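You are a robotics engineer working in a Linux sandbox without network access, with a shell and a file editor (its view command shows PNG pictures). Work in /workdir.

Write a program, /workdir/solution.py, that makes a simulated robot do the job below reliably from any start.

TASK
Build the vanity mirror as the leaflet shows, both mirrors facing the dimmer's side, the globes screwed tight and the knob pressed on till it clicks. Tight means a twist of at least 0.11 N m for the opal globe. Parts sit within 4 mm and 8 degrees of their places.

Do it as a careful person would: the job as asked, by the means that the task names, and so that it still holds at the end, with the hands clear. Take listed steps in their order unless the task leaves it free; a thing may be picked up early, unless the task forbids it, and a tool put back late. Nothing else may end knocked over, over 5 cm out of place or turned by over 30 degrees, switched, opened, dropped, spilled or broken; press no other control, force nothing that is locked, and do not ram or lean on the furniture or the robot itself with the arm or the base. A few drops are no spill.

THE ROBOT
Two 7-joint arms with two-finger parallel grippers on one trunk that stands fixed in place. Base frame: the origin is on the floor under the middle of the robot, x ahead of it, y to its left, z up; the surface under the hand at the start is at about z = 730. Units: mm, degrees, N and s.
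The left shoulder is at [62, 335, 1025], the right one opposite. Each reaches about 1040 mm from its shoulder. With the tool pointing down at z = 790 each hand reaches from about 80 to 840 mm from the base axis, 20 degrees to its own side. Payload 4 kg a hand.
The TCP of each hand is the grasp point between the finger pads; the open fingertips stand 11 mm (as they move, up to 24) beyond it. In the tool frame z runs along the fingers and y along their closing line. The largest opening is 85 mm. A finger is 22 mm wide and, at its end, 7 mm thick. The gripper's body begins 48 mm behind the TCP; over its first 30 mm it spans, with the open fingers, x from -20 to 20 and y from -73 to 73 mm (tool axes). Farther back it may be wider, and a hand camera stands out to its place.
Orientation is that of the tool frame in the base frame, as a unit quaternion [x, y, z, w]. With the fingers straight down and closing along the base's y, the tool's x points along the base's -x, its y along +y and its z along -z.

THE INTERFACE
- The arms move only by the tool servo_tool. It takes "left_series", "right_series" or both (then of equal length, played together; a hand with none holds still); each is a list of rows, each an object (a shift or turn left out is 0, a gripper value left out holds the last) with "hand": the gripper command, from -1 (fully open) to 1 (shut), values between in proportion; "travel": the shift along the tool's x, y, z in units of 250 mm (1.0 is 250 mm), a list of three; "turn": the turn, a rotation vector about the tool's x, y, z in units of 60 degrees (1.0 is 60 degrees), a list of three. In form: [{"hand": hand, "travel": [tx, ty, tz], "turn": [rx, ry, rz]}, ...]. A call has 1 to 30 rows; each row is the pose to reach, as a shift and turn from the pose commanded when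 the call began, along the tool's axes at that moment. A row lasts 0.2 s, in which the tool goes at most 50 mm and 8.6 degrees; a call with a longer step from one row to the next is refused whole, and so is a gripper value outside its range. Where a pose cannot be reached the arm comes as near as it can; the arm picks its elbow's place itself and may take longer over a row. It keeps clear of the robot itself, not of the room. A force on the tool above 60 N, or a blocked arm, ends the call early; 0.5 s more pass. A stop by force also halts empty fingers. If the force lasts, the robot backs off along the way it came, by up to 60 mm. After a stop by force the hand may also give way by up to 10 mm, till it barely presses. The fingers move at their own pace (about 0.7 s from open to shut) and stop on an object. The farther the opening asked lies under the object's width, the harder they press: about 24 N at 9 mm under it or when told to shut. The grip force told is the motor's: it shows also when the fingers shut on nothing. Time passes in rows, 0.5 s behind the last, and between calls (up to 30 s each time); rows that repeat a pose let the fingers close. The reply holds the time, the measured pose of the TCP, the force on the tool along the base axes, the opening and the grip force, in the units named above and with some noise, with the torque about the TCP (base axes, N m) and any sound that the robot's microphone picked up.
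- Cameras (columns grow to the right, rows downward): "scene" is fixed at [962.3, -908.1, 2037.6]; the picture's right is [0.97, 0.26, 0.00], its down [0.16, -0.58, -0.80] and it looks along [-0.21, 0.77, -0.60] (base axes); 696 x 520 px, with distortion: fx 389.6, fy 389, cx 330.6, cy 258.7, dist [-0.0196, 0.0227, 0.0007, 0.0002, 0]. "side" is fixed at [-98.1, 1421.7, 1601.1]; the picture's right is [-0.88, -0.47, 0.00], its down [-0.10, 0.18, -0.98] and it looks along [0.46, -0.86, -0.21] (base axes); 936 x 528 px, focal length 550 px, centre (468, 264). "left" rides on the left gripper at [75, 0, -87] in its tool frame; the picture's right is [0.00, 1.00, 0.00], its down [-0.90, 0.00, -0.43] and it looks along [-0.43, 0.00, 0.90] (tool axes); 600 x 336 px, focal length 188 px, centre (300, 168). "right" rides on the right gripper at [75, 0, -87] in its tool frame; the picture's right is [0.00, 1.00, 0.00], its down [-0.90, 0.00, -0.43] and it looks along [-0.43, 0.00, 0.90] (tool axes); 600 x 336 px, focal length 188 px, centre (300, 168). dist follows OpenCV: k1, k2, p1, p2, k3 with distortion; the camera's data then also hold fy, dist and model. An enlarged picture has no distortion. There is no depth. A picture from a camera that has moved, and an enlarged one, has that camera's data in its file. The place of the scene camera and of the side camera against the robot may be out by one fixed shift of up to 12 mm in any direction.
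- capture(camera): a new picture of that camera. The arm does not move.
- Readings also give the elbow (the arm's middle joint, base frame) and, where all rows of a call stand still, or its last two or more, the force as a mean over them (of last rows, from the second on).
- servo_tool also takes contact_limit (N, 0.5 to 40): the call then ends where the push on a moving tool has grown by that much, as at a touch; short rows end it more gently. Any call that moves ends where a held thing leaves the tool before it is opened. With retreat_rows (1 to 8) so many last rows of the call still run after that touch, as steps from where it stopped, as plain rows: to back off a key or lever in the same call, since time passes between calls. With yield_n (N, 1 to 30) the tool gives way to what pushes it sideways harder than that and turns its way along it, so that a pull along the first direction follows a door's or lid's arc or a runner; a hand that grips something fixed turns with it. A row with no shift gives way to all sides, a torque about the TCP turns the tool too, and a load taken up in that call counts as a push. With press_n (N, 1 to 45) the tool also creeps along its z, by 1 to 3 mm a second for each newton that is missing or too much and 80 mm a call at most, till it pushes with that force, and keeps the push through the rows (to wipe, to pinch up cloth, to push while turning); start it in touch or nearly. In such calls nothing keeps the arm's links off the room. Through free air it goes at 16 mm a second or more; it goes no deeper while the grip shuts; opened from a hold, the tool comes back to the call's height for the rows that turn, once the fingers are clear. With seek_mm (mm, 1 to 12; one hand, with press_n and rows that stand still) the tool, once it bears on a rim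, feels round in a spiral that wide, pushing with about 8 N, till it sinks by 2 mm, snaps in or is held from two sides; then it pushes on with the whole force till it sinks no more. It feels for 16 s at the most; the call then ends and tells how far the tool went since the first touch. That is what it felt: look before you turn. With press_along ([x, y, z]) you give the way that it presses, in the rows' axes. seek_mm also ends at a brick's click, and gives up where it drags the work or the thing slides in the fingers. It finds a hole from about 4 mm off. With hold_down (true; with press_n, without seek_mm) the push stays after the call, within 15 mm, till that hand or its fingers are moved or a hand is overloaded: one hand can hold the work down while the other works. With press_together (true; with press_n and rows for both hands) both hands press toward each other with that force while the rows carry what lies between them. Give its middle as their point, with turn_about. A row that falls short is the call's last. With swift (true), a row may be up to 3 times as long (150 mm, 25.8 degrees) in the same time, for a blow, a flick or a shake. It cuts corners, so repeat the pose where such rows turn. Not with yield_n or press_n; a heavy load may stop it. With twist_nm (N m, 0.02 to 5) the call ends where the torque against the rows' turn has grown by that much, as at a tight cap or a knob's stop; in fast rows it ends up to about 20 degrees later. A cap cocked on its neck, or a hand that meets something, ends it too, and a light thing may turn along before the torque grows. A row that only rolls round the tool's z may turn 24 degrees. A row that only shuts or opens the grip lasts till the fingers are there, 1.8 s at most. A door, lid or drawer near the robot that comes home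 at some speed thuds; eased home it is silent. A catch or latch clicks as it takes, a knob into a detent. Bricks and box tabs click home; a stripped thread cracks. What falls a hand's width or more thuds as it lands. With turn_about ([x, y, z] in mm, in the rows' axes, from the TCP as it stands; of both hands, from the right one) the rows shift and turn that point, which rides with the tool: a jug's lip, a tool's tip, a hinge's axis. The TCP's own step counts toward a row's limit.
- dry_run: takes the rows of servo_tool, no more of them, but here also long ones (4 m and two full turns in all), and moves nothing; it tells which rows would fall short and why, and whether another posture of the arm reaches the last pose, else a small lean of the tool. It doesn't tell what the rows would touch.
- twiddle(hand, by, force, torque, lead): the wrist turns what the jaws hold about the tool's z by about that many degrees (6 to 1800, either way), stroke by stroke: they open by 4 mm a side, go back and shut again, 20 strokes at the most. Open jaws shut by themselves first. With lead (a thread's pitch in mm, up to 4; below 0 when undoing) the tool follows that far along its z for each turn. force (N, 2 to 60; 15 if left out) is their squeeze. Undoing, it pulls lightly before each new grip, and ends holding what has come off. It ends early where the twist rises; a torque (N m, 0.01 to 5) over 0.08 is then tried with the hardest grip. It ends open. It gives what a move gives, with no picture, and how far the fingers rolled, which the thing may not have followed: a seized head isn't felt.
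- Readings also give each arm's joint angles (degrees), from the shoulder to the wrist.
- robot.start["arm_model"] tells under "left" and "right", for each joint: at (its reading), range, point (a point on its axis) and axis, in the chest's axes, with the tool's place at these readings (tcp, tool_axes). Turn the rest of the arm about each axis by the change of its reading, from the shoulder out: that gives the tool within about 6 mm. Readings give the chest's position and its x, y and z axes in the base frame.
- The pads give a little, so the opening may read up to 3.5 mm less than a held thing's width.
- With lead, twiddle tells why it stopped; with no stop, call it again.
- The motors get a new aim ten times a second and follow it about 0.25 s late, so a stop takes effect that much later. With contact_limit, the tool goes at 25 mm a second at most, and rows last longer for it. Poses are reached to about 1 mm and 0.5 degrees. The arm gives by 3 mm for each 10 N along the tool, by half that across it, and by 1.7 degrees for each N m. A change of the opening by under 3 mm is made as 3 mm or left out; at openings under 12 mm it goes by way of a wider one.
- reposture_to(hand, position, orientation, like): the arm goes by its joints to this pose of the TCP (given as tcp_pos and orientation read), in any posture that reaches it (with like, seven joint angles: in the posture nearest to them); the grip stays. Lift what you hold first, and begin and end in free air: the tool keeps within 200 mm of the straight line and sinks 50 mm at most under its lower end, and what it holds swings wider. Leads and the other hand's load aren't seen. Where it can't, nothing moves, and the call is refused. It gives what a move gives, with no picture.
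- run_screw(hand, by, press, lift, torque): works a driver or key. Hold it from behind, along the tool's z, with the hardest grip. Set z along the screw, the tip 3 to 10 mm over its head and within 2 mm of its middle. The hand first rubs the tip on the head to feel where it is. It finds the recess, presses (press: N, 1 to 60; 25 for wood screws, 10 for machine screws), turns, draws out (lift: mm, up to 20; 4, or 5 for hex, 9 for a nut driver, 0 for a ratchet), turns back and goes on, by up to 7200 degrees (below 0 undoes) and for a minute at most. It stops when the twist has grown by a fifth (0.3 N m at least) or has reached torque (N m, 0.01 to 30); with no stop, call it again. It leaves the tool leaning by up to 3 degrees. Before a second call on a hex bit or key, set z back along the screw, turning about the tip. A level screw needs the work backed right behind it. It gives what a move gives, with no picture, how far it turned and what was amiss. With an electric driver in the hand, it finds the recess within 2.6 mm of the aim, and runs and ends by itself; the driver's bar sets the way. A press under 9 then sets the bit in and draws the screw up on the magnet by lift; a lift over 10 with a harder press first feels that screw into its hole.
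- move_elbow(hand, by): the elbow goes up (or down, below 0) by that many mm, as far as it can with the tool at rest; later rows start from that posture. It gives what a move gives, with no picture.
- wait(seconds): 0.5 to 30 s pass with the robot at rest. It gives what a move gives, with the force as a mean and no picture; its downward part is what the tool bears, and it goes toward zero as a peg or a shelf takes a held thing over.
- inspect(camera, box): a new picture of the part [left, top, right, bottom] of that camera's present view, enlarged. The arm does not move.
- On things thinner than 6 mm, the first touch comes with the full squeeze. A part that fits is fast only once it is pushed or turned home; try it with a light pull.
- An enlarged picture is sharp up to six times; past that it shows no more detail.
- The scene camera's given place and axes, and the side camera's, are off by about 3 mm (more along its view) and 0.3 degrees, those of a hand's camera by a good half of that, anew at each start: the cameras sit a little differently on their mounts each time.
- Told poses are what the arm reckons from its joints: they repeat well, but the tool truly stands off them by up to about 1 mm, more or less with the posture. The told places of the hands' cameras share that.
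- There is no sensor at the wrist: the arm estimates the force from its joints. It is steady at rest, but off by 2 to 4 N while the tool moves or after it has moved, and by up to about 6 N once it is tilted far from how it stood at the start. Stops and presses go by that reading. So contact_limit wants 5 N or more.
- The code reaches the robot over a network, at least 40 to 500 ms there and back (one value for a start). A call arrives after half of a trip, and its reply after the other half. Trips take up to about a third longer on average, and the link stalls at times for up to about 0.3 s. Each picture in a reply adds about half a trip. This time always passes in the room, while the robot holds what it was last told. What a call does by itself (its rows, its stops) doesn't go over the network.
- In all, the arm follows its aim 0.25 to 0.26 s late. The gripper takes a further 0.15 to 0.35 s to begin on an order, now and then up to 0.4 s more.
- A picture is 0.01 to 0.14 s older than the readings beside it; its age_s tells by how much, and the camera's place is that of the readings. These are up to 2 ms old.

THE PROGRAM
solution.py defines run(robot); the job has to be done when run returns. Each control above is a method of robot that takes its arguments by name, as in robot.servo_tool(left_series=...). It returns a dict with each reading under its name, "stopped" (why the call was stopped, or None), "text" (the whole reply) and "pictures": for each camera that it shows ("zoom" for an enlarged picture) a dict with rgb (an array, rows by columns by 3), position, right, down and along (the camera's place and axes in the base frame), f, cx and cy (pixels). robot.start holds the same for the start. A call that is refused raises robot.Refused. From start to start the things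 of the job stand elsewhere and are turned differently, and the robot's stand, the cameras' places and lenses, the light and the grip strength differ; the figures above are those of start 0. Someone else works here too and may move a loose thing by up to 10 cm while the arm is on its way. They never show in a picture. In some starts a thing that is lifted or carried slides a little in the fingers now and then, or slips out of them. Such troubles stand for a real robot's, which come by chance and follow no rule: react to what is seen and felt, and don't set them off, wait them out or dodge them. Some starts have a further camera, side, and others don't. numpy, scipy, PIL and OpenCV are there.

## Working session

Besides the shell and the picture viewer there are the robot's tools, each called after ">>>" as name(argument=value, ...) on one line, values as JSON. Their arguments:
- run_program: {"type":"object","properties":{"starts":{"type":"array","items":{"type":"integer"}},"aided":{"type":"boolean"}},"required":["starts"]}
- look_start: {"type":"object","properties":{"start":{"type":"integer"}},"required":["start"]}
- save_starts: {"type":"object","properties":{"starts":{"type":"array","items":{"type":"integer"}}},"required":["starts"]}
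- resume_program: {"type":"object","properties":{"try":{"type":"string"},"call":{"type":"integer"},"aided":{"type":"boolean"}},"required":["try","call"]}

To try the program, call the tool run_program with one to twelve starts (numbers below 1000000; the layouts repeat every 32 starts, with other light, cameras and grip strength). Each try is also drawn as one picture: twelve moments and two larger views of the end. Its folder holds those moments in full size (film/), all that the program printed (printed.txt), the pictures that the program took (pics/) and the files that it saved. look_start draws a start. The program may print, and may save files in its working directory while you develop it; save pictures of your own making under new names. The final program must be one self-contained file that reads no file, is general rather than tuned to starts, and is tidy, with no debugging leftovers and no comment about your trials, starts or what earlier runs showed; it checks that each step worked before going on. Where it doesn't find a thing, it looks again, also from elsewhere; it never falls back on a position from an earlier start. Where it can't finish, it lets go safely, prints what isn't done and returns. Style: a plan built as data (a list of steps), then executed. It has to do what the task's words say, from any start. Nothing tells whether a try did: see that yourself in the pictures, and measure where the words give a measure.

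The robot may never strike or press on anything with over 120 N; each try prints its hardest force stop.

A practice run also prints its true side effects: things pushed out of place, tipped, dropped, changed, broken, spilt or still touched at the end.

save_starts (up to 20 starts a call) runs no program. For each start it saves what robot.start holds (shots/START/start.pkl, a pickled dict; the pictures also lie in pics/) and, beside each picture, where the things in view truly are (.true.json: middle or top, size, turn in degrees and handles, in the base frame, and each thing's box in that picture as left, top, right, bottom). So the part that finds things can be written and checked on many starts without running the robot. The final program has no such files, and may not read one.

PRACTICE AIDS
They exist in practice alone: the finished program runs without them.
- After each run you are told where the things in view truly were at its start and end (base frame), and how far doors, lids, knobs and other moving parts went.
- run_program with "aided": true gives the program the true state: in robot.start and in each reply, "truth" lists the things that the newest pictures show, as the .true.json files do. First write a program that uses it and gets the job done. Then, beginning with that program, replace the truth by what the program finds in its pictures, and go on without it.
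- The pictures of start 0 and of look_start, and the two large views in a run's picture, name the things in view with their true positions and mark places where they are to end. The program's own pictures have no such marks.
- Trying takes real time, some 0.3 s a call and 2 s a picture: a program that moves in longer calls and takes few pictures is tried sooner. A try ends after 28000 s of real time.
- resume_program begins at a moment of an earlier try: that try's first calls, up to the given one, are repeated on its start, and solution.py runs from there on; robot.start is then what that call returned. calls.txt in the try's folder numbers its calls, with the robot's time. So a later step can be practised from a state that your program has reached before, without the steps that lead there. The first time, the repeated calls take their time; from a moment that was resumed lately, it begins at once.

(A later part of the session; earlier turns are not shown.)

```bash
cd /workdir && cat src/e_arm.py src/f_planning.py src/g_crew.py
```

```text
# ---------------------------------------------------------------- arms

class Link:
    """The robot's controls, remembering the newest readings and the sounds heard."""

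    def __init__(self, robot):
        self.robot, self.readings, self.sounds = robot, robot.start, []

    def call(self, control, **arguments):
        try:
            reply = getattr(self.robot, control)(**arguments)
        except self.robot.Refused as refusal:
            raise Trouble(f"{control} was refused: {refusal}") from refusal
        if "left_tcp_pos" in reply:
            self.readings = reply
        if reply.get("heard"):
            self.sounds.append(str(reply["heard"]))
        return reply


def lean_and_yaw(axes):
    """Splits a tool orientation into its lean from straight down and its turn about the vertical."""
    lean = swing(-Z, axes[:, 2])
    return lean, heading((rotation(-lean) @ axes @ HAND_DOWN)[:, 0])


def tool_axes(lean, yaw):
    return rotation(lean) @ rotation(Z * yaw) @ HAND_DOWN


class Arm:
    STEP_MM, STEP_DEGREES, ROWS = 42.0, 8.0, 20
    FULL_OPENING = 85.2

    def __init__(self, link, side):
        self.link, self.side = link, side
        start = link.robot.start
        model = start["arm_model"][side]
        joints = np.array(model["point"], float)
        shoulder = np.array([joints[0, 0], joints[0, 1], joints[1, 2]])
        self.shoulder = np.array(start["chest position"]) + shoulder @ np.array(start["chest axes"])
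        self.upper, self.fore = norm(joints[3] - shoulder), norm(joints[5] - joints[3])
        self.hand = norm(model["tcp"] - joints[5])
        self.roll_sign = np.sign(np.dot(model["axis"][6], model["tool_axes"][2]))
        self.outward = np.sign(self.shoulder[1])
        self.aim, self.trust = self.pose, 3
        self.asked = self.opening
        self.camera = Camera(link, side)
        self.load = self.in_hand = self.as_gripped = None

    def reading(self, name):
        return self.link.readings[f"{self.side}_{name}"]

    @property
    def pose(self):
        return frame(self.reading("tcp_pos"), Rotation.from_quat(self.reading("orientation")).as_matrix())

    @property
    def opening(self):
        return float(np.clip(self.reading("gripper_width"), 0.0, self.FULL_OPENING))

    def holds(self):
        return self.opening > HANDLING[self.load.shape].width - 4.5

    def boxes(self, fingers_only):
        """The corners, in the tool frame, of boxes round the fingers and palm, or round all up to the elbow."""
        boxes = hand_boxes(self.opening)
        corners = [block(*box.T) * (1, side, 1) for box in (boxes[:5] if fingers_only else boxes) for side in (1, -1)]
        if not fingers_only:
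            cube = block(*[(-45, 45)] * 3)
            corners.append(np.vstack([cube - Z * self.hand, cube + local(self.pose, np.array(self.reading("elbow")))]))
        return corners

    def posture(self, poses):
        """Shoulder-to-wrist distance, wrist bend, wrist roll, elbow and wrist, with the elbow up."""
        along = poses[..., :3, 2]
        wrist = poses[..., :3, 3] - self.hand * along
        span = norm(wrist - self.shoulder, axis=-1, keepdims=True)
        line = (wrist - self.shoulder) / span
        ahead = np.minimum((self.upper ** 2 - self.fore ** 2 + span ** 2) / (2 * span), self.upper)
        elbow = self.shoulder + ahead * line + np.sqrt(self.upper ** 2 - ahead ** 2) * unit(Z - line[..., 2:] * line)
        forearm = unit(wrist - elbow)
        roll = np.degrees(np.arctan2(-np.sum(forearm * poses[..., :3, 1], axis=-1),
                                     np.sum(forearm * poses[..., :3, 0], axis=-1)))
        return span[..., 0], angle(forearm, along), roll, elbow, wrist

    def comfort(self, poses, any_roll=False):
        """Roughly the degrees left to the nearest joint limit or singular posture; below 0 is out of reach."""
        span, bend, roll, _, wrist = self.posture(poses)
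        margins = [(self.upper + self.fore - 6 - span) / 2, (span - 290) / 2, 110 - bend, bend - 15,
                   (wrist[..., 0] - 170) / 2, (norm((wrist - self.shoulder)[..., :2], axis=-1) - 190) / 2,
                   (self.outward * wrist[..., 1] + 380) / 8, (self.outward * poses[..., 1, 3] + 360) / 8]
        return np.min(margins if any_roll else margins + [165 - np.abs(roll)], axis=0)

    def reachable(self, pose):
        """The pose, drawn in toward the shoulder as far as it is beyond reach."""
        offset = self.posture(pose)[4] - self.shoulder
        limit = np.sqrt(max((self.upper + self.fore - 20) ** 2 - offset[2] ** 2, 0.0))
        return shifted(pose, -unit(offset * (1, 1, 0)) * max(norm(offset[:2]) - limit, 0.0))

    def path(self, waypoints):
        """Row poses from the present aim through the waypoints, turning the way that the wrist allows."""
        roll = self.roll_sign * self.reading("joint angles")[6]
        poses, start = [], self.aim
        for goal in waypoints:
            (lean_a, yaw_a), (lean_b, yaw_b) = lean_and_yaw(start[:3, :3]), lean_and_yaw(goal[:3, :3])
            roll_b = self.posture(goal)[2]
            turn = (roll - roll_b) + wrap(yaw_b - yaw_a - (roll - roll_b))
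            shift = goal[:3, 3] - start[:3, 3]
            count = int(max(norm(shift) / self.STEP_MM, np.hypot(turn, norm(lean_b - lean_a)) * 1.15 / self.STEP_DEGREES)) + 1
            poses += [frame(start[:3, 3] + t * shift, tool_axes(lean_a + t * (lean_b - lean_a), yaw_a + t * turn))
                      for t in np.arange(1, count + 1) / count]
            start, roll = goal, roll_b
        return np.array(poses)

    def rows(self, poses):
        grip = float(np.clip(1 - 2 * self.asked / self.FULL_OPENING, -1, 1))
        steps = [inv(self.aim) @ pose for pose in poses]
        return {f"{self.side}_series": [{"hand": grip, "travel": (step[:3, 3] / 250).tolist(),
                                         "turn": (rotation_vector(step[:3, :3]) / 60).tolist()} for step in steps]}

    def send(self, poses, **options):
        """Plays rows and keeps track of the commanded pose, which a stop or a press leaves uncertain."""
        reply = self.link.call("servo_tool", **self.rows(poses), **options)
        self.aim = poses[-1]
        distance, turn = apart(self.aim, self.pose)
        if reply["stopped"] or "press_n" in options or distance > 3 or turn > 2:
            self.forget_aim()
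        elif self.trust < 3 and not options:
            self.trust += 1
            error = inv(self.aim) @ self.pose
            self.aim = self.aim @ frame(error[:3, 3] / self.trust, rotation(rotation_vector(error[:3, :3]) / self.trust))
        return reply

    def forget_aim(self):
        self.aim, self.trust = self.pose, 0

    def follow(self, poses):
        """Moves through free air and checks that the tool got there."""
        for first in range(0, len(poses), self.ROWS):
            rows = list(poses[first:first + self.ROWS])
            if norm(rows[0][:3, 3] - self.aim[:3, 3]) > 48 or apart(rows[0], self.aim)[1] > 8.4:
                rows = self.line(rows[0]) + rows[1:]
            unsure = self.trust == 0
            reply = self.send(rows[:30])
            distance, turn = apart(rows[-1], self.pose)
            if reply["stopped"] or distance > (30 if unsure else 12) or turn > 8:
                raise Trouble(f"the {self.side} hand did not get through: {reply['stopped'] or 'it fell short'}")

    def line(self, goal, step=STEP_MM):
        shift, turn = goal[:3, 3] - self.aim[:3, 3], rotation_vector(goal[:3, :3] @ self.aim[:3, :3].T)
        count = int(max(norm(shift) / step, norm(turn) / min(self.STEP_DEGREES, step / 2))) + 1
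        return [frame(self.aim[:3, 3] + t * shift, rotation(t * turn) @ self.aim[:3, :3])
                for t in np.arange(1, count + 1) / count]

    def move(self, goal, step=STEP_MM):
        self.follow(self.line(goal, step))

    def feel(self, goal, limit=6.0, step=2.5):
        """Moves in a line until the tool is there or touches something; tells whether it touched."""
        poses = self.line(goal, step)
        return any(self.send(poses[first:first + 30], contact_limit=limit)["stopped"]
                   for first in range(0, len(poses), 30))

    def press_down(self, force, rows=8, **options):
        return self.send([self.aim] * rows, press_n=force, press_along=(-Z @ self.aim[:3, :3]).tolist(), **options)

    def relieve(self):
        """Takes the push off after a press, which leaves the commanded pose deeper than the tool."""
        height = self.pose[2, 3]
        for _ in range(8):
            force = self.reading("contact_force")[2]
            if force < 4 or self.pose[2, 3] > height + 1:
                break
            self.send([shifted(self.aim, Z * min(force / 3, 6))])
        self.forget_aim()

    def twiddle(self, by, **options):
        reply = self.link.call("twiddle", hand=self.side, by=by, **options)
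        self.asked = self.opening
        self.forget_aim()
        return reply

    def fingers(self, opening):
        if abs(opening - self.asked) > 1:
            self.asked = opening
            trust = self.trust
            self.send([self.aim])
            self.trust = min(trust, self.trust)


# ---------------------------------------------------------------- what stands where, and the room between

class World:
    def __init__(self):
        self.things, self.mat, self.base = [], None, None

    def all(self, shape):
        return [thing for thing in self.things if thing.shape is shape]

    def has_under(self, shape, point):
        return any(thing.is_under(point) for thing in self.all(shape))

    def floor(self, points):
        """The height of the mat or the table under the points."""
        if self.mat is None:
            return np.full(np.shape(points)[:-1], MAT_Z)
        return np.where(self.mat.is_under(points), MAT_Z, TABLE_Z)

    def assembly(self):
        return [self.base] + [thing for thing in self.things if thing.seat is not None]

    def set_base(self, pose):
        """Stands the base level on the mat at this pose, with all that is built in."""
        self.base.pose = level(*pose[:2, 3], MAT_Z - BASE.box[0, 2], heading(pose[:3, 0]))
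        for thing in self.assembly()[1:]:
            thing.pose = self.base.pose @ thing.seat

    def takes_up(self, thing):
        """Whether something known stands where the middle of this thing is."""
        middle = carried(thing.pose, thing.shape.solids[0].centre)[None]
        return any(box_distance(local(other.pose, middle), other.shape.box[None]) < 0.3 * np.ptp(thing.shape.box, axis=0).min()
                   for other in self.things)


class Room:
    """Tells how far a hand and its load are from the things around."""

    FAR = 40.0

    def __init__(self, world, without=()):
        self.world = world
        things = [thing for thing in world.things if thing not in without]
        self.clouds = [carried(thing.pose, thing.shape.skin) for thing in things]
        self.centres = np.array([thing.centre for thing in things]).reshape(-1, 3)
        self.radii = np.array([thing.shape.radius for thing in things])

    def near(self, pose, box):
        """The points within FAR of a box that rides on the pose, in that pose's frame."""
        centres = local(pose, self.centres)
        close = norm(centres - np.clip(centres, *box), axis=1) < self.radii + self.FAR
        points = local(pose, np.vstack([self.clouds[i] for i in np.flatnonzero(close)] + [np.zeros((0, 3))]))
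        return points[np.all((points > box[0] - self.FAR) & (points < box[1] + self.FAR), axis=1)]

    def over_floor(self, pose, corners):
        corners = carried(pose, corners)
        return (corners[:, 2] - self.world.floor(corners)).min()

    def round_hand(self, pose, opening):
        boxes = hand_boxes(opening)
        points = self.near(pose, np.array([(-57, -76, -360), (101, 76, 25)]))
        points[:, 1] = np.abs(points[:, 1])
        return min(box_distance(points, boxes), self.FAR)

    def under_hand(self, pose, opening):
        """Height of the fingers, and of the rest of the hand, over the floor."""
        boxes = hand_boxes(opening)
        corners = [block(box[:, 0], (-box[1, 1], box[1, 1]), box[:, 2]) for box in boxes]
        return self.over_floor(pose, np.vstack(corners[:2])), self.over_floor(pose, np.vstack(corners[2:]))

    def round_part(self, pose, shape):
        return min(box_distance(self.near(pose, shape.box), shape.box[None]), self.FAR)

    def round_forearm(self, arm, pose):
        elbow, wrist = arm.posture(pose)[3:]
        axes = rotation(swing(Z, elbow - wrist))
        box = np.array([(-55.0, -55.0, 0.0), (55.0, 55.0, arm.fore)])
        return min(box_distance(self.near(frame(wrist, axes), box), box[None]), self.FAR)

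    def round_arm(self, arm, pose, opening):
        gap = min(self.round_hand(pose, opening), self.round_forearm(arm, pose), *self.under_hand(pose, opening))
        if arm.load:
            held = pose @ arm.in_hand
            gap = min(gap, self.round_part(held, arm.load.shape), self.over_floor(held, arm.load.shape.skin))
        return gap


def route(world, arm, goal):
    """Row poses to the goal: the lowest way over the things around that the arm can follow."""
    room = Room(world, [arm.load])
    ends = (arm.aim, goal)
    gaps = [room.round_arm(arm, pose, arm.opening) for pose in ends]
    ease = min(0.0, *(arm.comfort(pose, True) - 3 for pose in ends))
    lowest = max(pose[2, 3] for pose in ends)

    def raised(pose, height, lean_kept):
        lean, yaw = lean_and_yaw(pose[:3, :3])
        return arm.reachable(frame((*pose[:2, 3], height), tool_axes(lean * lean_kept, yaw)))

    def ways():
        yield [goal]
        for rise, inward, lean_kept in itertools.product((0, 50, 100, 150, 200, 260, 320), (0, 120), (1, 0)):
            if lowest + rise < 1220 or rise == 0:
                high = [raised(pose, lowest + rise, lean_kept) for pose in ends]
                yield [high[0], *[shifted(pose, -inward * X) for pose in high if inward and pose[0, 3] > 450], high[1], goal]

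    best = (-np.inf, None)
    for way in ways():
        poses = arm.path(way)
        if arm.comfort(poses, True).min() < ease or np.abs(np.diff(arm.posture(poses)[2][2:])).max(initial=0) > 180:
            continue
        spare = np.inf
        checked = np.concatenate([poses, [shifted(b, (a - b)[:3, 3] / 2) for a, b in zip([arm.aim, *poses], poses)]])
        for pose in checked:
            wanted = min(30.0, *(gap - 2 + 0.15 * norm(pose[:3, 3] - end[:3, 3]) for gap, end in zip(gaps, ends)))
            gap = room.round_arm(arm, pose, arm.opening)
            spare = min(spare, gap - wanted if gap > min(6.0, wanted) else -100.0)
            if spare <= best[0]:
                break
        if spare >= 0:
            return poses
        best = max(best, (spare, poses), key=lambda entry: entry[0])
    if best[0] > -25:
        return best[1]
    raise Trouble(f"no free way for the {arm.side} hand")


def viewpoints(world, arms, points, distance, elevations, azimuths=range(0, 360, 30), subject=None):
    """Free and reachable tool poses from which a hand's camera sees the points, the best first."""
    middle = points.mean(axis=0)
    others = [thing for thing in world.things if thing is not subject]
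    found = []
    for (rank, elevation), azimuth in itertools.product(enumerate(elevations), azimuths):
        ray = rotation(np.cross(Z, bearing(azimuth)) * elevation) @ bearing(azimuth)
        axes = tool_axes(np.cross(bearing(azimuth), Z) * (80 - elevation), azimuth)
        eye = middle - distance * ray
        pose = frame(eye - axes @ Camera.ON_TOOL[:3, 3], axes)
        able = [arm for arm in arms if arm.comfort(pose) > 2]
        if not able:
            continue
        hidden = np.zeros(len(points), bool)
        for thing in others:
            if norm(np.cross(thing.centre - middle, ray)) < thing.shape.radius + norm(points - middle, axis=1).max():
                for solid in thing.shape.solids:
                    hidden |= solid.hides(local(thing.pose, eye), local(thing.pose, points), 2.0)
        for arm in able:
            effort = norm(pose[:3, 3] - arm.aim[:3, 3]) / 20 + abs(arm.posture(pose)[2] - arm.posture(arm.aim)[2]) / 15
            found.append((15 * rank + 300 * hidden.mean() + effort + max(0, 12 - arm.comfort(pose)), arm, pose))
    room = Room(world, [arm.load for arm in arms])
    for _, arm, pose in sorted(found, key=lambda entry: entry[0]):
        if room.round_arm(arm, pose, Arm.FULL_OPENING if arm.load is None else arm.opening) > 20:
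            yield arm, pose



# ---------------------------------------------------------------- getting about and looking

class Crew:
    """The two arms; one works while the other waits at its own side and watches."""

    def __init__(self, robot):
        self.link, self.world = Link(robot), World()
        self.arms = [Arm(self.link, side) for side in ("left", "right")]

    def other(self, arm):
        return self.arms[arm is self.arms[0]]

    def park(self, arm):
        spot = np.array([330.0, arm.outward * 600.0, 1100.0])
        azimuth = heading((self.world.base.centre if self.world.base else WORK_AREA.mean(axis=0))[:2] - spot[:2])
        poses = [frame(spot, tool_axes(np.cross(bearing(azimuth), Z) * 20, azimuth + turn)) for turn in (80, -80)]
        if all(np.any(np.array(apart(arm.aim, pose)) > (20, 8)) for pose in poses):
            roll = arm.posture(arm.aim)[2]
            pose = min(poses, key=lambda pose: abs(arm.posture(pose)[2] - roll) + 1000 * (arm.comfort(pose) < 2))
            arm.follow(route(self.world, arm, pose))

    def go(self, arm, pose):
        self.park(self.other(arm))
        arm.follow(route(self.world, arm, pose))

    def picture(self, arm, points):
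        return View(arm.camera.enlarged(arm.pose, points), arm.camera,
                    [(each.pose, each.boxes(each is arm)) for each in self.arms])

    def both_pictures(self, points):
        return [self.picture(arm, points) for arm in self.arms]

    def look(self, points, distance, elevations, azimuths=range(0, 360, 30), subject=None):
        """Takes a free hand to a place from which its camera sees the points, and takes a picture."""
        arms = [arm for arm in self.arms if arm.load is None]
        choices = itertools.chain(viewpoints(self.world, arms, points, distance, elevations, azimuths, subject),
                                  viewpoints(self.world, arms, points, 1.3 * distance, (60, 45, 35), azimuths, subject),
                                  viewpoints(self.world, arms, points, 1.3 * distance, (60, 45, 35), subject=subject))
        for arm, pose in itertools.islice(choices, 5):
            try:
                self.go(arm, pose)
            except Trouble:
                continue
            arm.fingers(Arm.FULL_OPENING)
            return self.picture(arm, points)
        raise Trouble("no camera could be brought to the spot")
```

```bash
cd /workdir && cat src/h_finding.py src/i_grasping.py
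```

```text
# ---------------------------------------------------------------- finding things

@dataclass
class Lie:
    """A way in which a thing can stand or lie.

    It has a turn from upright, a height of its origin, a yaw after which it looks the same, and maybe a rest that holds it.
    """
    turn: tuple
    height: float
    period: float
    rest: Shape = None

    def pose(self, x, y, floor, yaw):
        return level(x, y, floor + self.height, yaw) @ frame(axes=rotation(self.turn))


UP = (0, 0, 0)
USUAL_LIES = {BASE: [Lie(UP, 30, 180)], LEAFLET: [Lie(UP, TABLE_Z - MAT_Z, 360)], BAR: [Lie(UP, 0, 180)],
              POST: [Lie(UP, 5, 90, POST_REST)], PANEL: [Lie(UP, 5, 180, PANEL_REST)],
              POST_REST: [Lie(UP, 0, 180)], GLOBE_REST: [Lie(UP, 0, 180)], MAGNIFIER_REST: [Lie(UP, 0, 180)],
              GLOBE: [Lie((0, 70.5, 0), 18, 360), Lie(UP, 41.5, 0, GLOBE_REST)],
              MAGNIFIER: [Lie(UP, 56, 180), Lie((87, 0, 0), 6.5, 360), Lie(UP, 62, 180, MAGNIFIER_REST)],
              KNOB: [Lie(UP, 0, 0)]}
OTHER_LIES = {BAR: [Lie((90, 0, 0), 17, 360)], POST: [Lie(UP, 0, 90), Lie((90, 0, 0), 10, 360)],
              PANEL: [Lie((90, 0, 0), 3, 180)], KNOB: [Lie((0, 90, 0), 13, 180)]}
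LOOKALIKES = {BASE: (0, 180), PANEL: (0, 180), MAGNIFIER: (0, 180), POST: (0, 90, 180, 270)}
WORK_AREA = np.array([(120.0, -620.0), (900.0, 720.0)])


def all_lies(shape):
    return USUAL_LIES[shape] + OTHER_LIES.get(shape, [])


def lookalikes(shape, *poses):
    """The poses, each followed by those in which the shape has the same outline."""
    turns = [level(0, 0, 0, yaw) for yaw in LOOKALIKES.get(shape, (0,))]
    turns += [frame(Z * 18, rotation(Y * 180))] * (shape is KNOB)
    return [pose @ turn for pose in poses for turn in turns]


class Chart:
    """Views laid over each other: how much each spot over the table looks like each material."""

    LOW, PITCH, SIZE = np.array([-40.0, -800.0, 733.0]), np.array([3.0, 3.0, 6.0]), (390, 560, 30)

    def __init__(self, views):
        self.views = views
        names = list(views[0].tones)
        sums = np.zeros((self.SIZE[2], *self.SIZE[:2], len(names) + 1), np.float32)
        for view in views:
            camera = view.camera
            lens = np.array([(view.f, 0, view.middle[0]), (0, view.f, view.middle[1]), (0, 0, 1)]) @ camera[:3, :3].T
            rows, columns = np.indices(view.rgb.shape[:2])
            steep = -unit(np.dstack([columns, rows, np.ones(rows.shape)]) @ inv(lens).T)[..., 2]
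            weight = np.maximum(steep, 0) ** 8 * ~view.cover(view.screens, 3)
            layers = np.dstack([view.tones[name] * weight for name in names] + [weight]).astype(np.float32)
            layers = cv2.GaussianBlur(layers, (0, 0), 0.8 * view.f / norm(camera[2, 3] - MAT_Z))
            for k in range(self.SIZE[2]):
                corner = self.LOW + k * self.PITCH * Z - camera[:3, 3]
                if corner[2] < -60:
                    sums[k] += cv2.warpPerspective(layers, lens @ np.column_stack([self.PITCH * Y, self.PITCH * X, corner]),
                                                   self.SIZE[1::-1], flags=cv2.INTER_LINEAR | cv2.WARP_INVERSE_MAP)
        self.tones = {name: sums[..., k] / (sums[..., -1] + 1e-4) for k, name in enumerate(names)}
        self.tones["unseen"] = 1e-4 / (sums[..., -1] + 1e-4)

    def mat(self):
        purple = cv2.morphologyEx((self.tones["purple"][0] > 0.5).astype(np.uint8), cv2.MORPH_OPEN, np.ones((5, 5)))
        _, labels, facts, _ = cv2.connectedComponentsWithStats(purple)
        large = np.flatnonzero(facts[1:, cv2.CC_STAT_AREA] * self.PITCH[0] ** 2 > 8000) + 1
        if len(large) == 0:
            return None
        middle, size, turn = cv2.minAreaRect((np.argwhere(np.isin(labels, large)) * self.PITCH[:2] + self.LOW[:2]).astype(np.float32))
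        return Thing(MAT, level(*middle, MAT_Z, (turn + 90 * (size[0] > size[1]) + 90) % 180 - 90))

    @staticmethod
    def probes(shape, lie):
        """Points just inside the thing, by material, and upright pairs of points just outside it."""
        pose = lie.pose(0, 0, 0, 0)
        solids = [solid for solid in shape.solids if solid.tone]
        footprint = carried(pose, np.vstack([solid.corners for solid in solids]))[:, :2].astype(np.float32)
        margin = np.clip(0.17 * min(cv2.minAreaRect(footprint)[1]), 3.5, 9.0)
        inner = []
        for solid in solids:
            ends = solid.ends[solid.sharp] if solid.sharp.sum() > 5 else solid.ends
            lengths = np.cumsum(norm(ends[:, 1] - ends[:, 0], axis=1))
            marks = np.interp(np.linspace(0, lengths[-1], 60 if solid is solids[0] else 10, endpoint=False),
                              [0, *lengths], np.arange(len(ends) + 1))
            edge, share = marks.astype(int), (marks % 1)[:, None]
            offsets = ends[edge, 0] * (1 - share) + ends[edge, 1] * share - solid.centre
            half = np.abs(solid.corners - solid.centre).max(axis=0)
            points = carried(pose, solid.centre + offsets * np.maximum(1 - min(margin, 5) / half, 0))
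            inner += [(solid.tone, point) for point in points if point[2] < 170]
        outline = cv2.convexHull((footprint[:, None] + ring(margin + 1, 0, count=12)[:, :2]).reshape(-1, 2).astype(np.float32))[:, 0]
        outline = np.vstack([outline, outline[:1]])
        lengths = np.cumsum([0, *norm(np.diff(outline, axis=0), axis=1)])
        marks = np.linspace(0, lengths[-1], 24, endpoint=False)
        heights = carried(pose, solids[0].corners)[:, 2]
        outer = [[(np.interp(mark, lengths, outline[:, 0]), np.interp(mark, lengths, outline[:, 1]), z)
                  for z in (heights.min(), min(heights.max(), 170))] for mark in marks]
        return inner, np.array(outer), margin, norm(footprint, axis=1).max()

    def guesses(self, shape, lie, floor, area):
        """The likeliest places for a thing in an area (low and high corner), with their scores."""
        inner, outer, margin, radius = self.probes(LEAFLET_FOOT if shape is LEAFLET else shape, lie)
        stride = int(max(1, margin // 3))
        border = int((radius + margin) / self.PITCH[0]) + 3
        low, high = np.clip((np.array(area) - self.LOW[:2]) / self.PITCH[:2], border, np.array(self.SIZE[:2]) - border).astype(int)
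        if np.any(high <= low):
            return []

        def seen(tone, point):
            i, j, k = np.round((point + Z * (floor - self.LOW[2])) / self.PITCH).astype(int)
            return self.tones[tone][min(max(k, 0), self.SIZE[2] - 1), low[0] + i:high[0] + i:stride, low[1] + j:high[1] + j:stride]

        yaws = np.linspace(0, lie.period, int(lie.period / np.degrees(margin / radius)) + 1, endpoint=False)
        scores, tone = [], shape.solids[0].tone
        for turn in (rotation(Z * yaw) for yaw in yaws):
            scores.append(sum(seen(name, turn @ point) for name, point in inner) / len(inner)
                          - sum(np.minimum(seen(tone, turn @ a), seen(tone, turn @ b)) + seen("unseen", turn @ a)
                                for a, b in outer) / len(outer))
        best, score = np.argmax(scores, axis=0), np.max(scores, axis=0)
        peaks = np.argwhere((score > 0.2) & (score >= cv2.dilate(score, np.ones((7, 7)))))
        return [(score[i, j], lie.pose(*(self.LOW[:2] + (low + np.array([i, j]) * stride) * self.PITCH[:2]), floor, yaws[best[i, j]]))
                for i, j in peaks]

    def find(self, world, shape, lies, count, area=WORK_AREA, floor=MAT_Z):
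        """Adds up to so many things of a shape to the world: the guesses whose edges are in the pictures."""
        guesses = [(score, pose) for lie in lies for score, pose in self.guesses(shape, lie, floor, area)
                   if not world.all(lie.rest) or world.has_under(lie.rest, pose[:3, 3])]
        guesses.sort(key=lambda guess: -guess[0])
        free = ((score, Thing(shape, pose)) for score, pose in guesses if not world.takes_up(Thing(shape, pose)))
        rated = []
        for score, thing in itertools.islice(free, 2 * count + 5):
            views = [view for view in self.views if view.holds(view.project(thing.centre * (1, 1, 0) + MAT_Z * Z)[0], -30)]
            views = sorted(views, key=lambda view: angle(view.camera[:3, 3] - thing.centre, Z))[:3]
            height = thing.centre[2]
            result = fit(views, [standing([thing], 6, 2.5, 2.0 if shape in HANDLING else LEVEL)], world.things, 7)[0]
            rated.append((result.merit + 0.5 * score - 0.03 * max(abs(thing.centre[2] - height + 3) - 6, 0), thing))
        found = []
        for rating, thing in sorted(rated, key=lambda entry: -entry[0]):
            if len(found) < count and rating > 0.8 and not world.takes_up(thing):
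                world.things.append(thing)
                found.append(thing)
        return found


# ---------------------------------------------------------------- grasps and places

STAND_OFF = 70.0


class Handling:
    """The ways to hold a part: tool poses in its frame, each with a penalty.

    The pads meet at the point, closing along one of the closings, with the tool turned about that
    line by one of the tilts. A spot is where the point lies on the pad: off its middle, back from its tip.
    """

    def __init__(self, shape, width, point, closings, tilts, spots, yaws=(0,), wobble=0.15):
        self.width, self.opening, self.point = width, width + 15.0, np.array(point, float)
        self.play = (2.0, 0.5, 2.0, wobble, 3.0, wobble)
        self.symmetries = np.array([level(0, 0, 0, yaw) for yaw in yaws])
        grasps, penalties = [], []
        for closing, sign, tilt, (aside, back) in itertools.product(closings, (1, -1), {*tilts, *(-np.array(tilts))}, spots):
            across = sign * unit(closing)
            along = rotation(across * tilt) @ unit(across * across[2] - Z)
            axes = np.column_stack([np.cross(across, along), across, along])
            for offset in {aside, -aside}:
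                grasp = frame(self.point - axes @ (offset, 0, fingertip(width) - back), axes)
                if box_distance(np.abs(local(grasp, shape.skin) * Y) + local(grasp, shape.skin) * (1, 0, 1), hand_boxes(width)[1:]) > 3:
                    grasps.append(grasp)
                    penalties.append(0.08 * abs(tilt) + 0.6 * (spots[0][1] - back) + 0.4 * aside + 25 * abs(across[2]))
        self.grasps, self.penalties = np.array(grasps), np.array(penalties)


ALL_ROUND = range(0, 360, 15)
HANDLING = {
    POST: Handling(POST, 20.0, (0, 0, 128), (X, Y), (0, 15, 30, 45, 60), ((0, 22), (7, 5))),
    PANEL: Handling(PANEL, 6.0, (0, 0, 114), (Y,), (0, 15, 30), ((0, 16),)),
    BAR: Handling(BAR, 34.0, (0, 0, 10), (Y,), (0, 15, 30, 45), ((0, 7), (6, 5)), (0, 180)),
    GLOBE: Handling(GLOBE, 36.0, (0, 0, 0), (Y, Y + 0.45 * Z, Y - 0.45 * Z), (0, 20, 35, 50, 70), ((0, 13), (0, 9)), ALL_ROUND, 4),
    MAGNIFIER: Handling(MAGNIFIER, 52.0, (0, 0, 0), (X,), (0, 10, 17, 25, 35, 45, 60), ((0, 16), (8, 3)), wobble=2),
    KNOB: Handling(KNOB, 26.0, (0, 0, 10), (Y,), (0, 10, 17, 25, 35, 45), ((0, 7), (4, 5), (8, 3)), ALL_ROUND, 2),
}
NESTS = {
    POST: (POST_REST, 20.0, [level(0, y, 5, yaw) for y in (-35, 35) for yaw in range(0, 360, 90)]),
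    PANEL: (PANEL_REST, 17.0, [level(0, 0, 5, yaw) for yaw in (90, 270)]),
    GLOBE: (GLOBE_REST, 11.0, [level(0, y, 41) for y in LAMP_PLACES]),
    MAGNIFIER: (MAGNIFIER_REST, 16.0, [level(0, 0, 62, yaw) for yaw in range(0, 360, 90)]),
}


@dataclass(eq=False)
class Place:
    """Where a part can be: its pose on the host (or in the room), and how far it is lowered into it."""
    host: Thing
    offset: np.ndarray
    depth: float = 0.0

    @property
    def pose(self):
        return self.offset if self.host is None else self.host.pose @ self.offset


def backed(tools, distance):
    return tools @ frame(-Z * distance)


def levelled(thing):
    """The pose of a thing that is round about its z, turned about it so that its y is level."""
    if thing.shape not in (GLOBE, KNOB):
        return thing.pose
    up = thing.pose[2, :3]
    return thing.pose @ level(0, 0, 0, heading(-up) if angle(up, Z) > 3 else -heading(thing.pose[:3, 0]))


class Access:
    """What it costs an arm to hold a part at a place with each of the grasps, and to let go of it there."""

    def __init__(self, room, arm, handling, place, grasps):
        self.room, self.arm, self.handling, self.rise = room, arm, handling, place.depth + 12
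        self.tools = place.pose @ handling.symmetries @ grasps[:, None]
        raised = frame(Z * self.rise) @ self.tools
        comfort = np.min([arm.comfort(poses) for poses in (self.tools, backed(self.tools, STAND_OFF), raised)], axis=0)
        corners = block((-11, 11), np.array([-1, 1]) * (handling.opening / 2 + 7), (fingertip(handling.width),))
        tips = corners @ self.tools[..., :3, :3].swapaxes(-1, -2) + self.tools[..., None, :3, 3]
        height = (tips[..., 2] - room.world.floor(tips)).min(axis=-1)
        lean = angle(self.tools[..., :3, 2], -Z)
        self.bounds = np.where((comfort > 0) & (height > 1.5) & (lean < 80),
                               0.6 * np.maximum(14 - comfort, 0) + 0.002 * lean ** 2 + 2 * np.maximum(3 - height, 0), np.inf)
        self.known = {}

    def gap(self, tool):
        room, opening = self.room, self.handling.opening
        gaps = [room.round_hand(tool, opening)]
        if gaps[0] > 1.5:
            gaps += [room.under_hand(tool, opening)[1] - 3, room.round_forearm(self.arm, tool) - 5,
                     room.round_hand(shifted(tool, Z * self.rise), self.handling.width),
                     *(room.round_hand(backed(tool, share * STAND_OFF), opening) for share in (0.4, 1.0))]
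        return min(gaps)

    def best(self, index):
        """The least cost with one of the grasps, and the tool's pose for it."""
        if index not in self.known:
            best = (np.inf, None)
            for k in np.argsort(self.bounds[index]):
                if self.bounds[index, k] >= best[0]:
                    break
                gap = self.gap(self.tools[index, k])
                cost = self.bounds[index, k] + 1.5 * max(10 - gap, 0)
                if gap > 1.5 and cost < best[0]:
                    best = (cost, self.tools[index, k])
            self.known[index] = best
        return self.known[index]


@dataclass
class Transfer:
    cost: float = np.inf
    arm: Arm = None
    grasp: np.ndarray = None
    tool: np.ndarray = None
    place: Place = None


class Planner:
    """Chooses hand and grasp for taking a part to a place, by way of a stop where one grasp cannot do it."""

    def __init__(self, world, arms, part):
        self.world, self.arms, self.part = world, arms, part
        self.room, self.handling, self.accesses = Room(world, [part]), HANDLING[part.shape], {}

    def access(self, arm, place):
        if (arm, place) not in self.accesses:
            self.accesses[arm, place] = Access(self.room, arm, self.handling, place, self.handling.grasps)
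        return self.accesses[arm, place]

    def direct(self, source, place, limit=np.inf):
        best = Transfer(limit)
        for arm in self.arms:
            ends = self.access(arm, source), self.access(arm, place)
            bounds = self.handling.penalties + sum(end.bounds.min(axis=1) for end in ends)
            for index in np.argsort(bounds):
                if bounds[index] >= best.cost:
                    break
                cost, tool = ends[0].best(index)
                cost += self.handling.penalties[index] + (ends[1].best(index)[0] if cost < best.cost else 0)
                if cost < best.cost:
                    best = Transfer(cost, arm, self.handling.grasps[index], tool, place)
        return best

    def stops(self):
        """Places to put the part down for a while, each with a penalty: its rest, and free spots on the mat."""
        shape, world = self.part.shape, self.world
        rest, depth, offsets = NESTS.get(shape, (None, 0.0, []))
        for host, offset in itertools.product(world.all(rest), offsets):
            if not Room(world, [self.part, host]).round_part(host.pose @ offset, shape) < 5:
                yield 0.0, Place(host, offset, depth)
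        lies = {PANEL: [], MAGNIFIER: USUAL_LIES[MAGNIFIER][1:2], POST: [Lie(UP, 0, 360)]}.get(shape, USUAL_LIES[shape][:1])
        spots = carried(world.mat.pose, block(range(-120, 121, 40), range(-400, 401, 40), (0,)))
        spots = sorted(spots, key=lambda spot: norm(spot[:2] - (430, 0)))
        for lie in lies:
            used = []
            for spot in spots:
                poses = [lie.pose(*spot, yaw) for yaw in range(0, max(lie.period, 1), 45)]
                poses = [shifted(pose, (spot - carried(pose, shape.centre)) * (1, 1, 0)) for pose in poses]
                poses = [pose for pose in poses if world.floor(carried(pose, shape.corners)).min() == MAT_Z
                         and self.room.round_part(pose, shape) > 30]
                if poses and len(used) < 4 and all(norm(spot - other) > 90 for other in used):
                    used.append(spot)
                    yield from ((3.0 if shape in (BAR, KNOB) else 10.0, Place(None, pose)) for pose in poses)

    def plan(self, place):
        """The next transfer on the part's way to the place."""
        source = Place(None, levelled(self.part), 20.0)
        best = self.direct(source, place)
        total = best.cost
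        for penalty, stop in self.stops() if total > 30 else ():
            first = self.direct(source, stop, total - penalty - 20)
            if first.arm:
                second = self.direct(stop, place, total - penalty - 20 - first.cost)
                if second.arm:
                    best, total = first, first.cost + second.cost + penalty + 20
        return best
```

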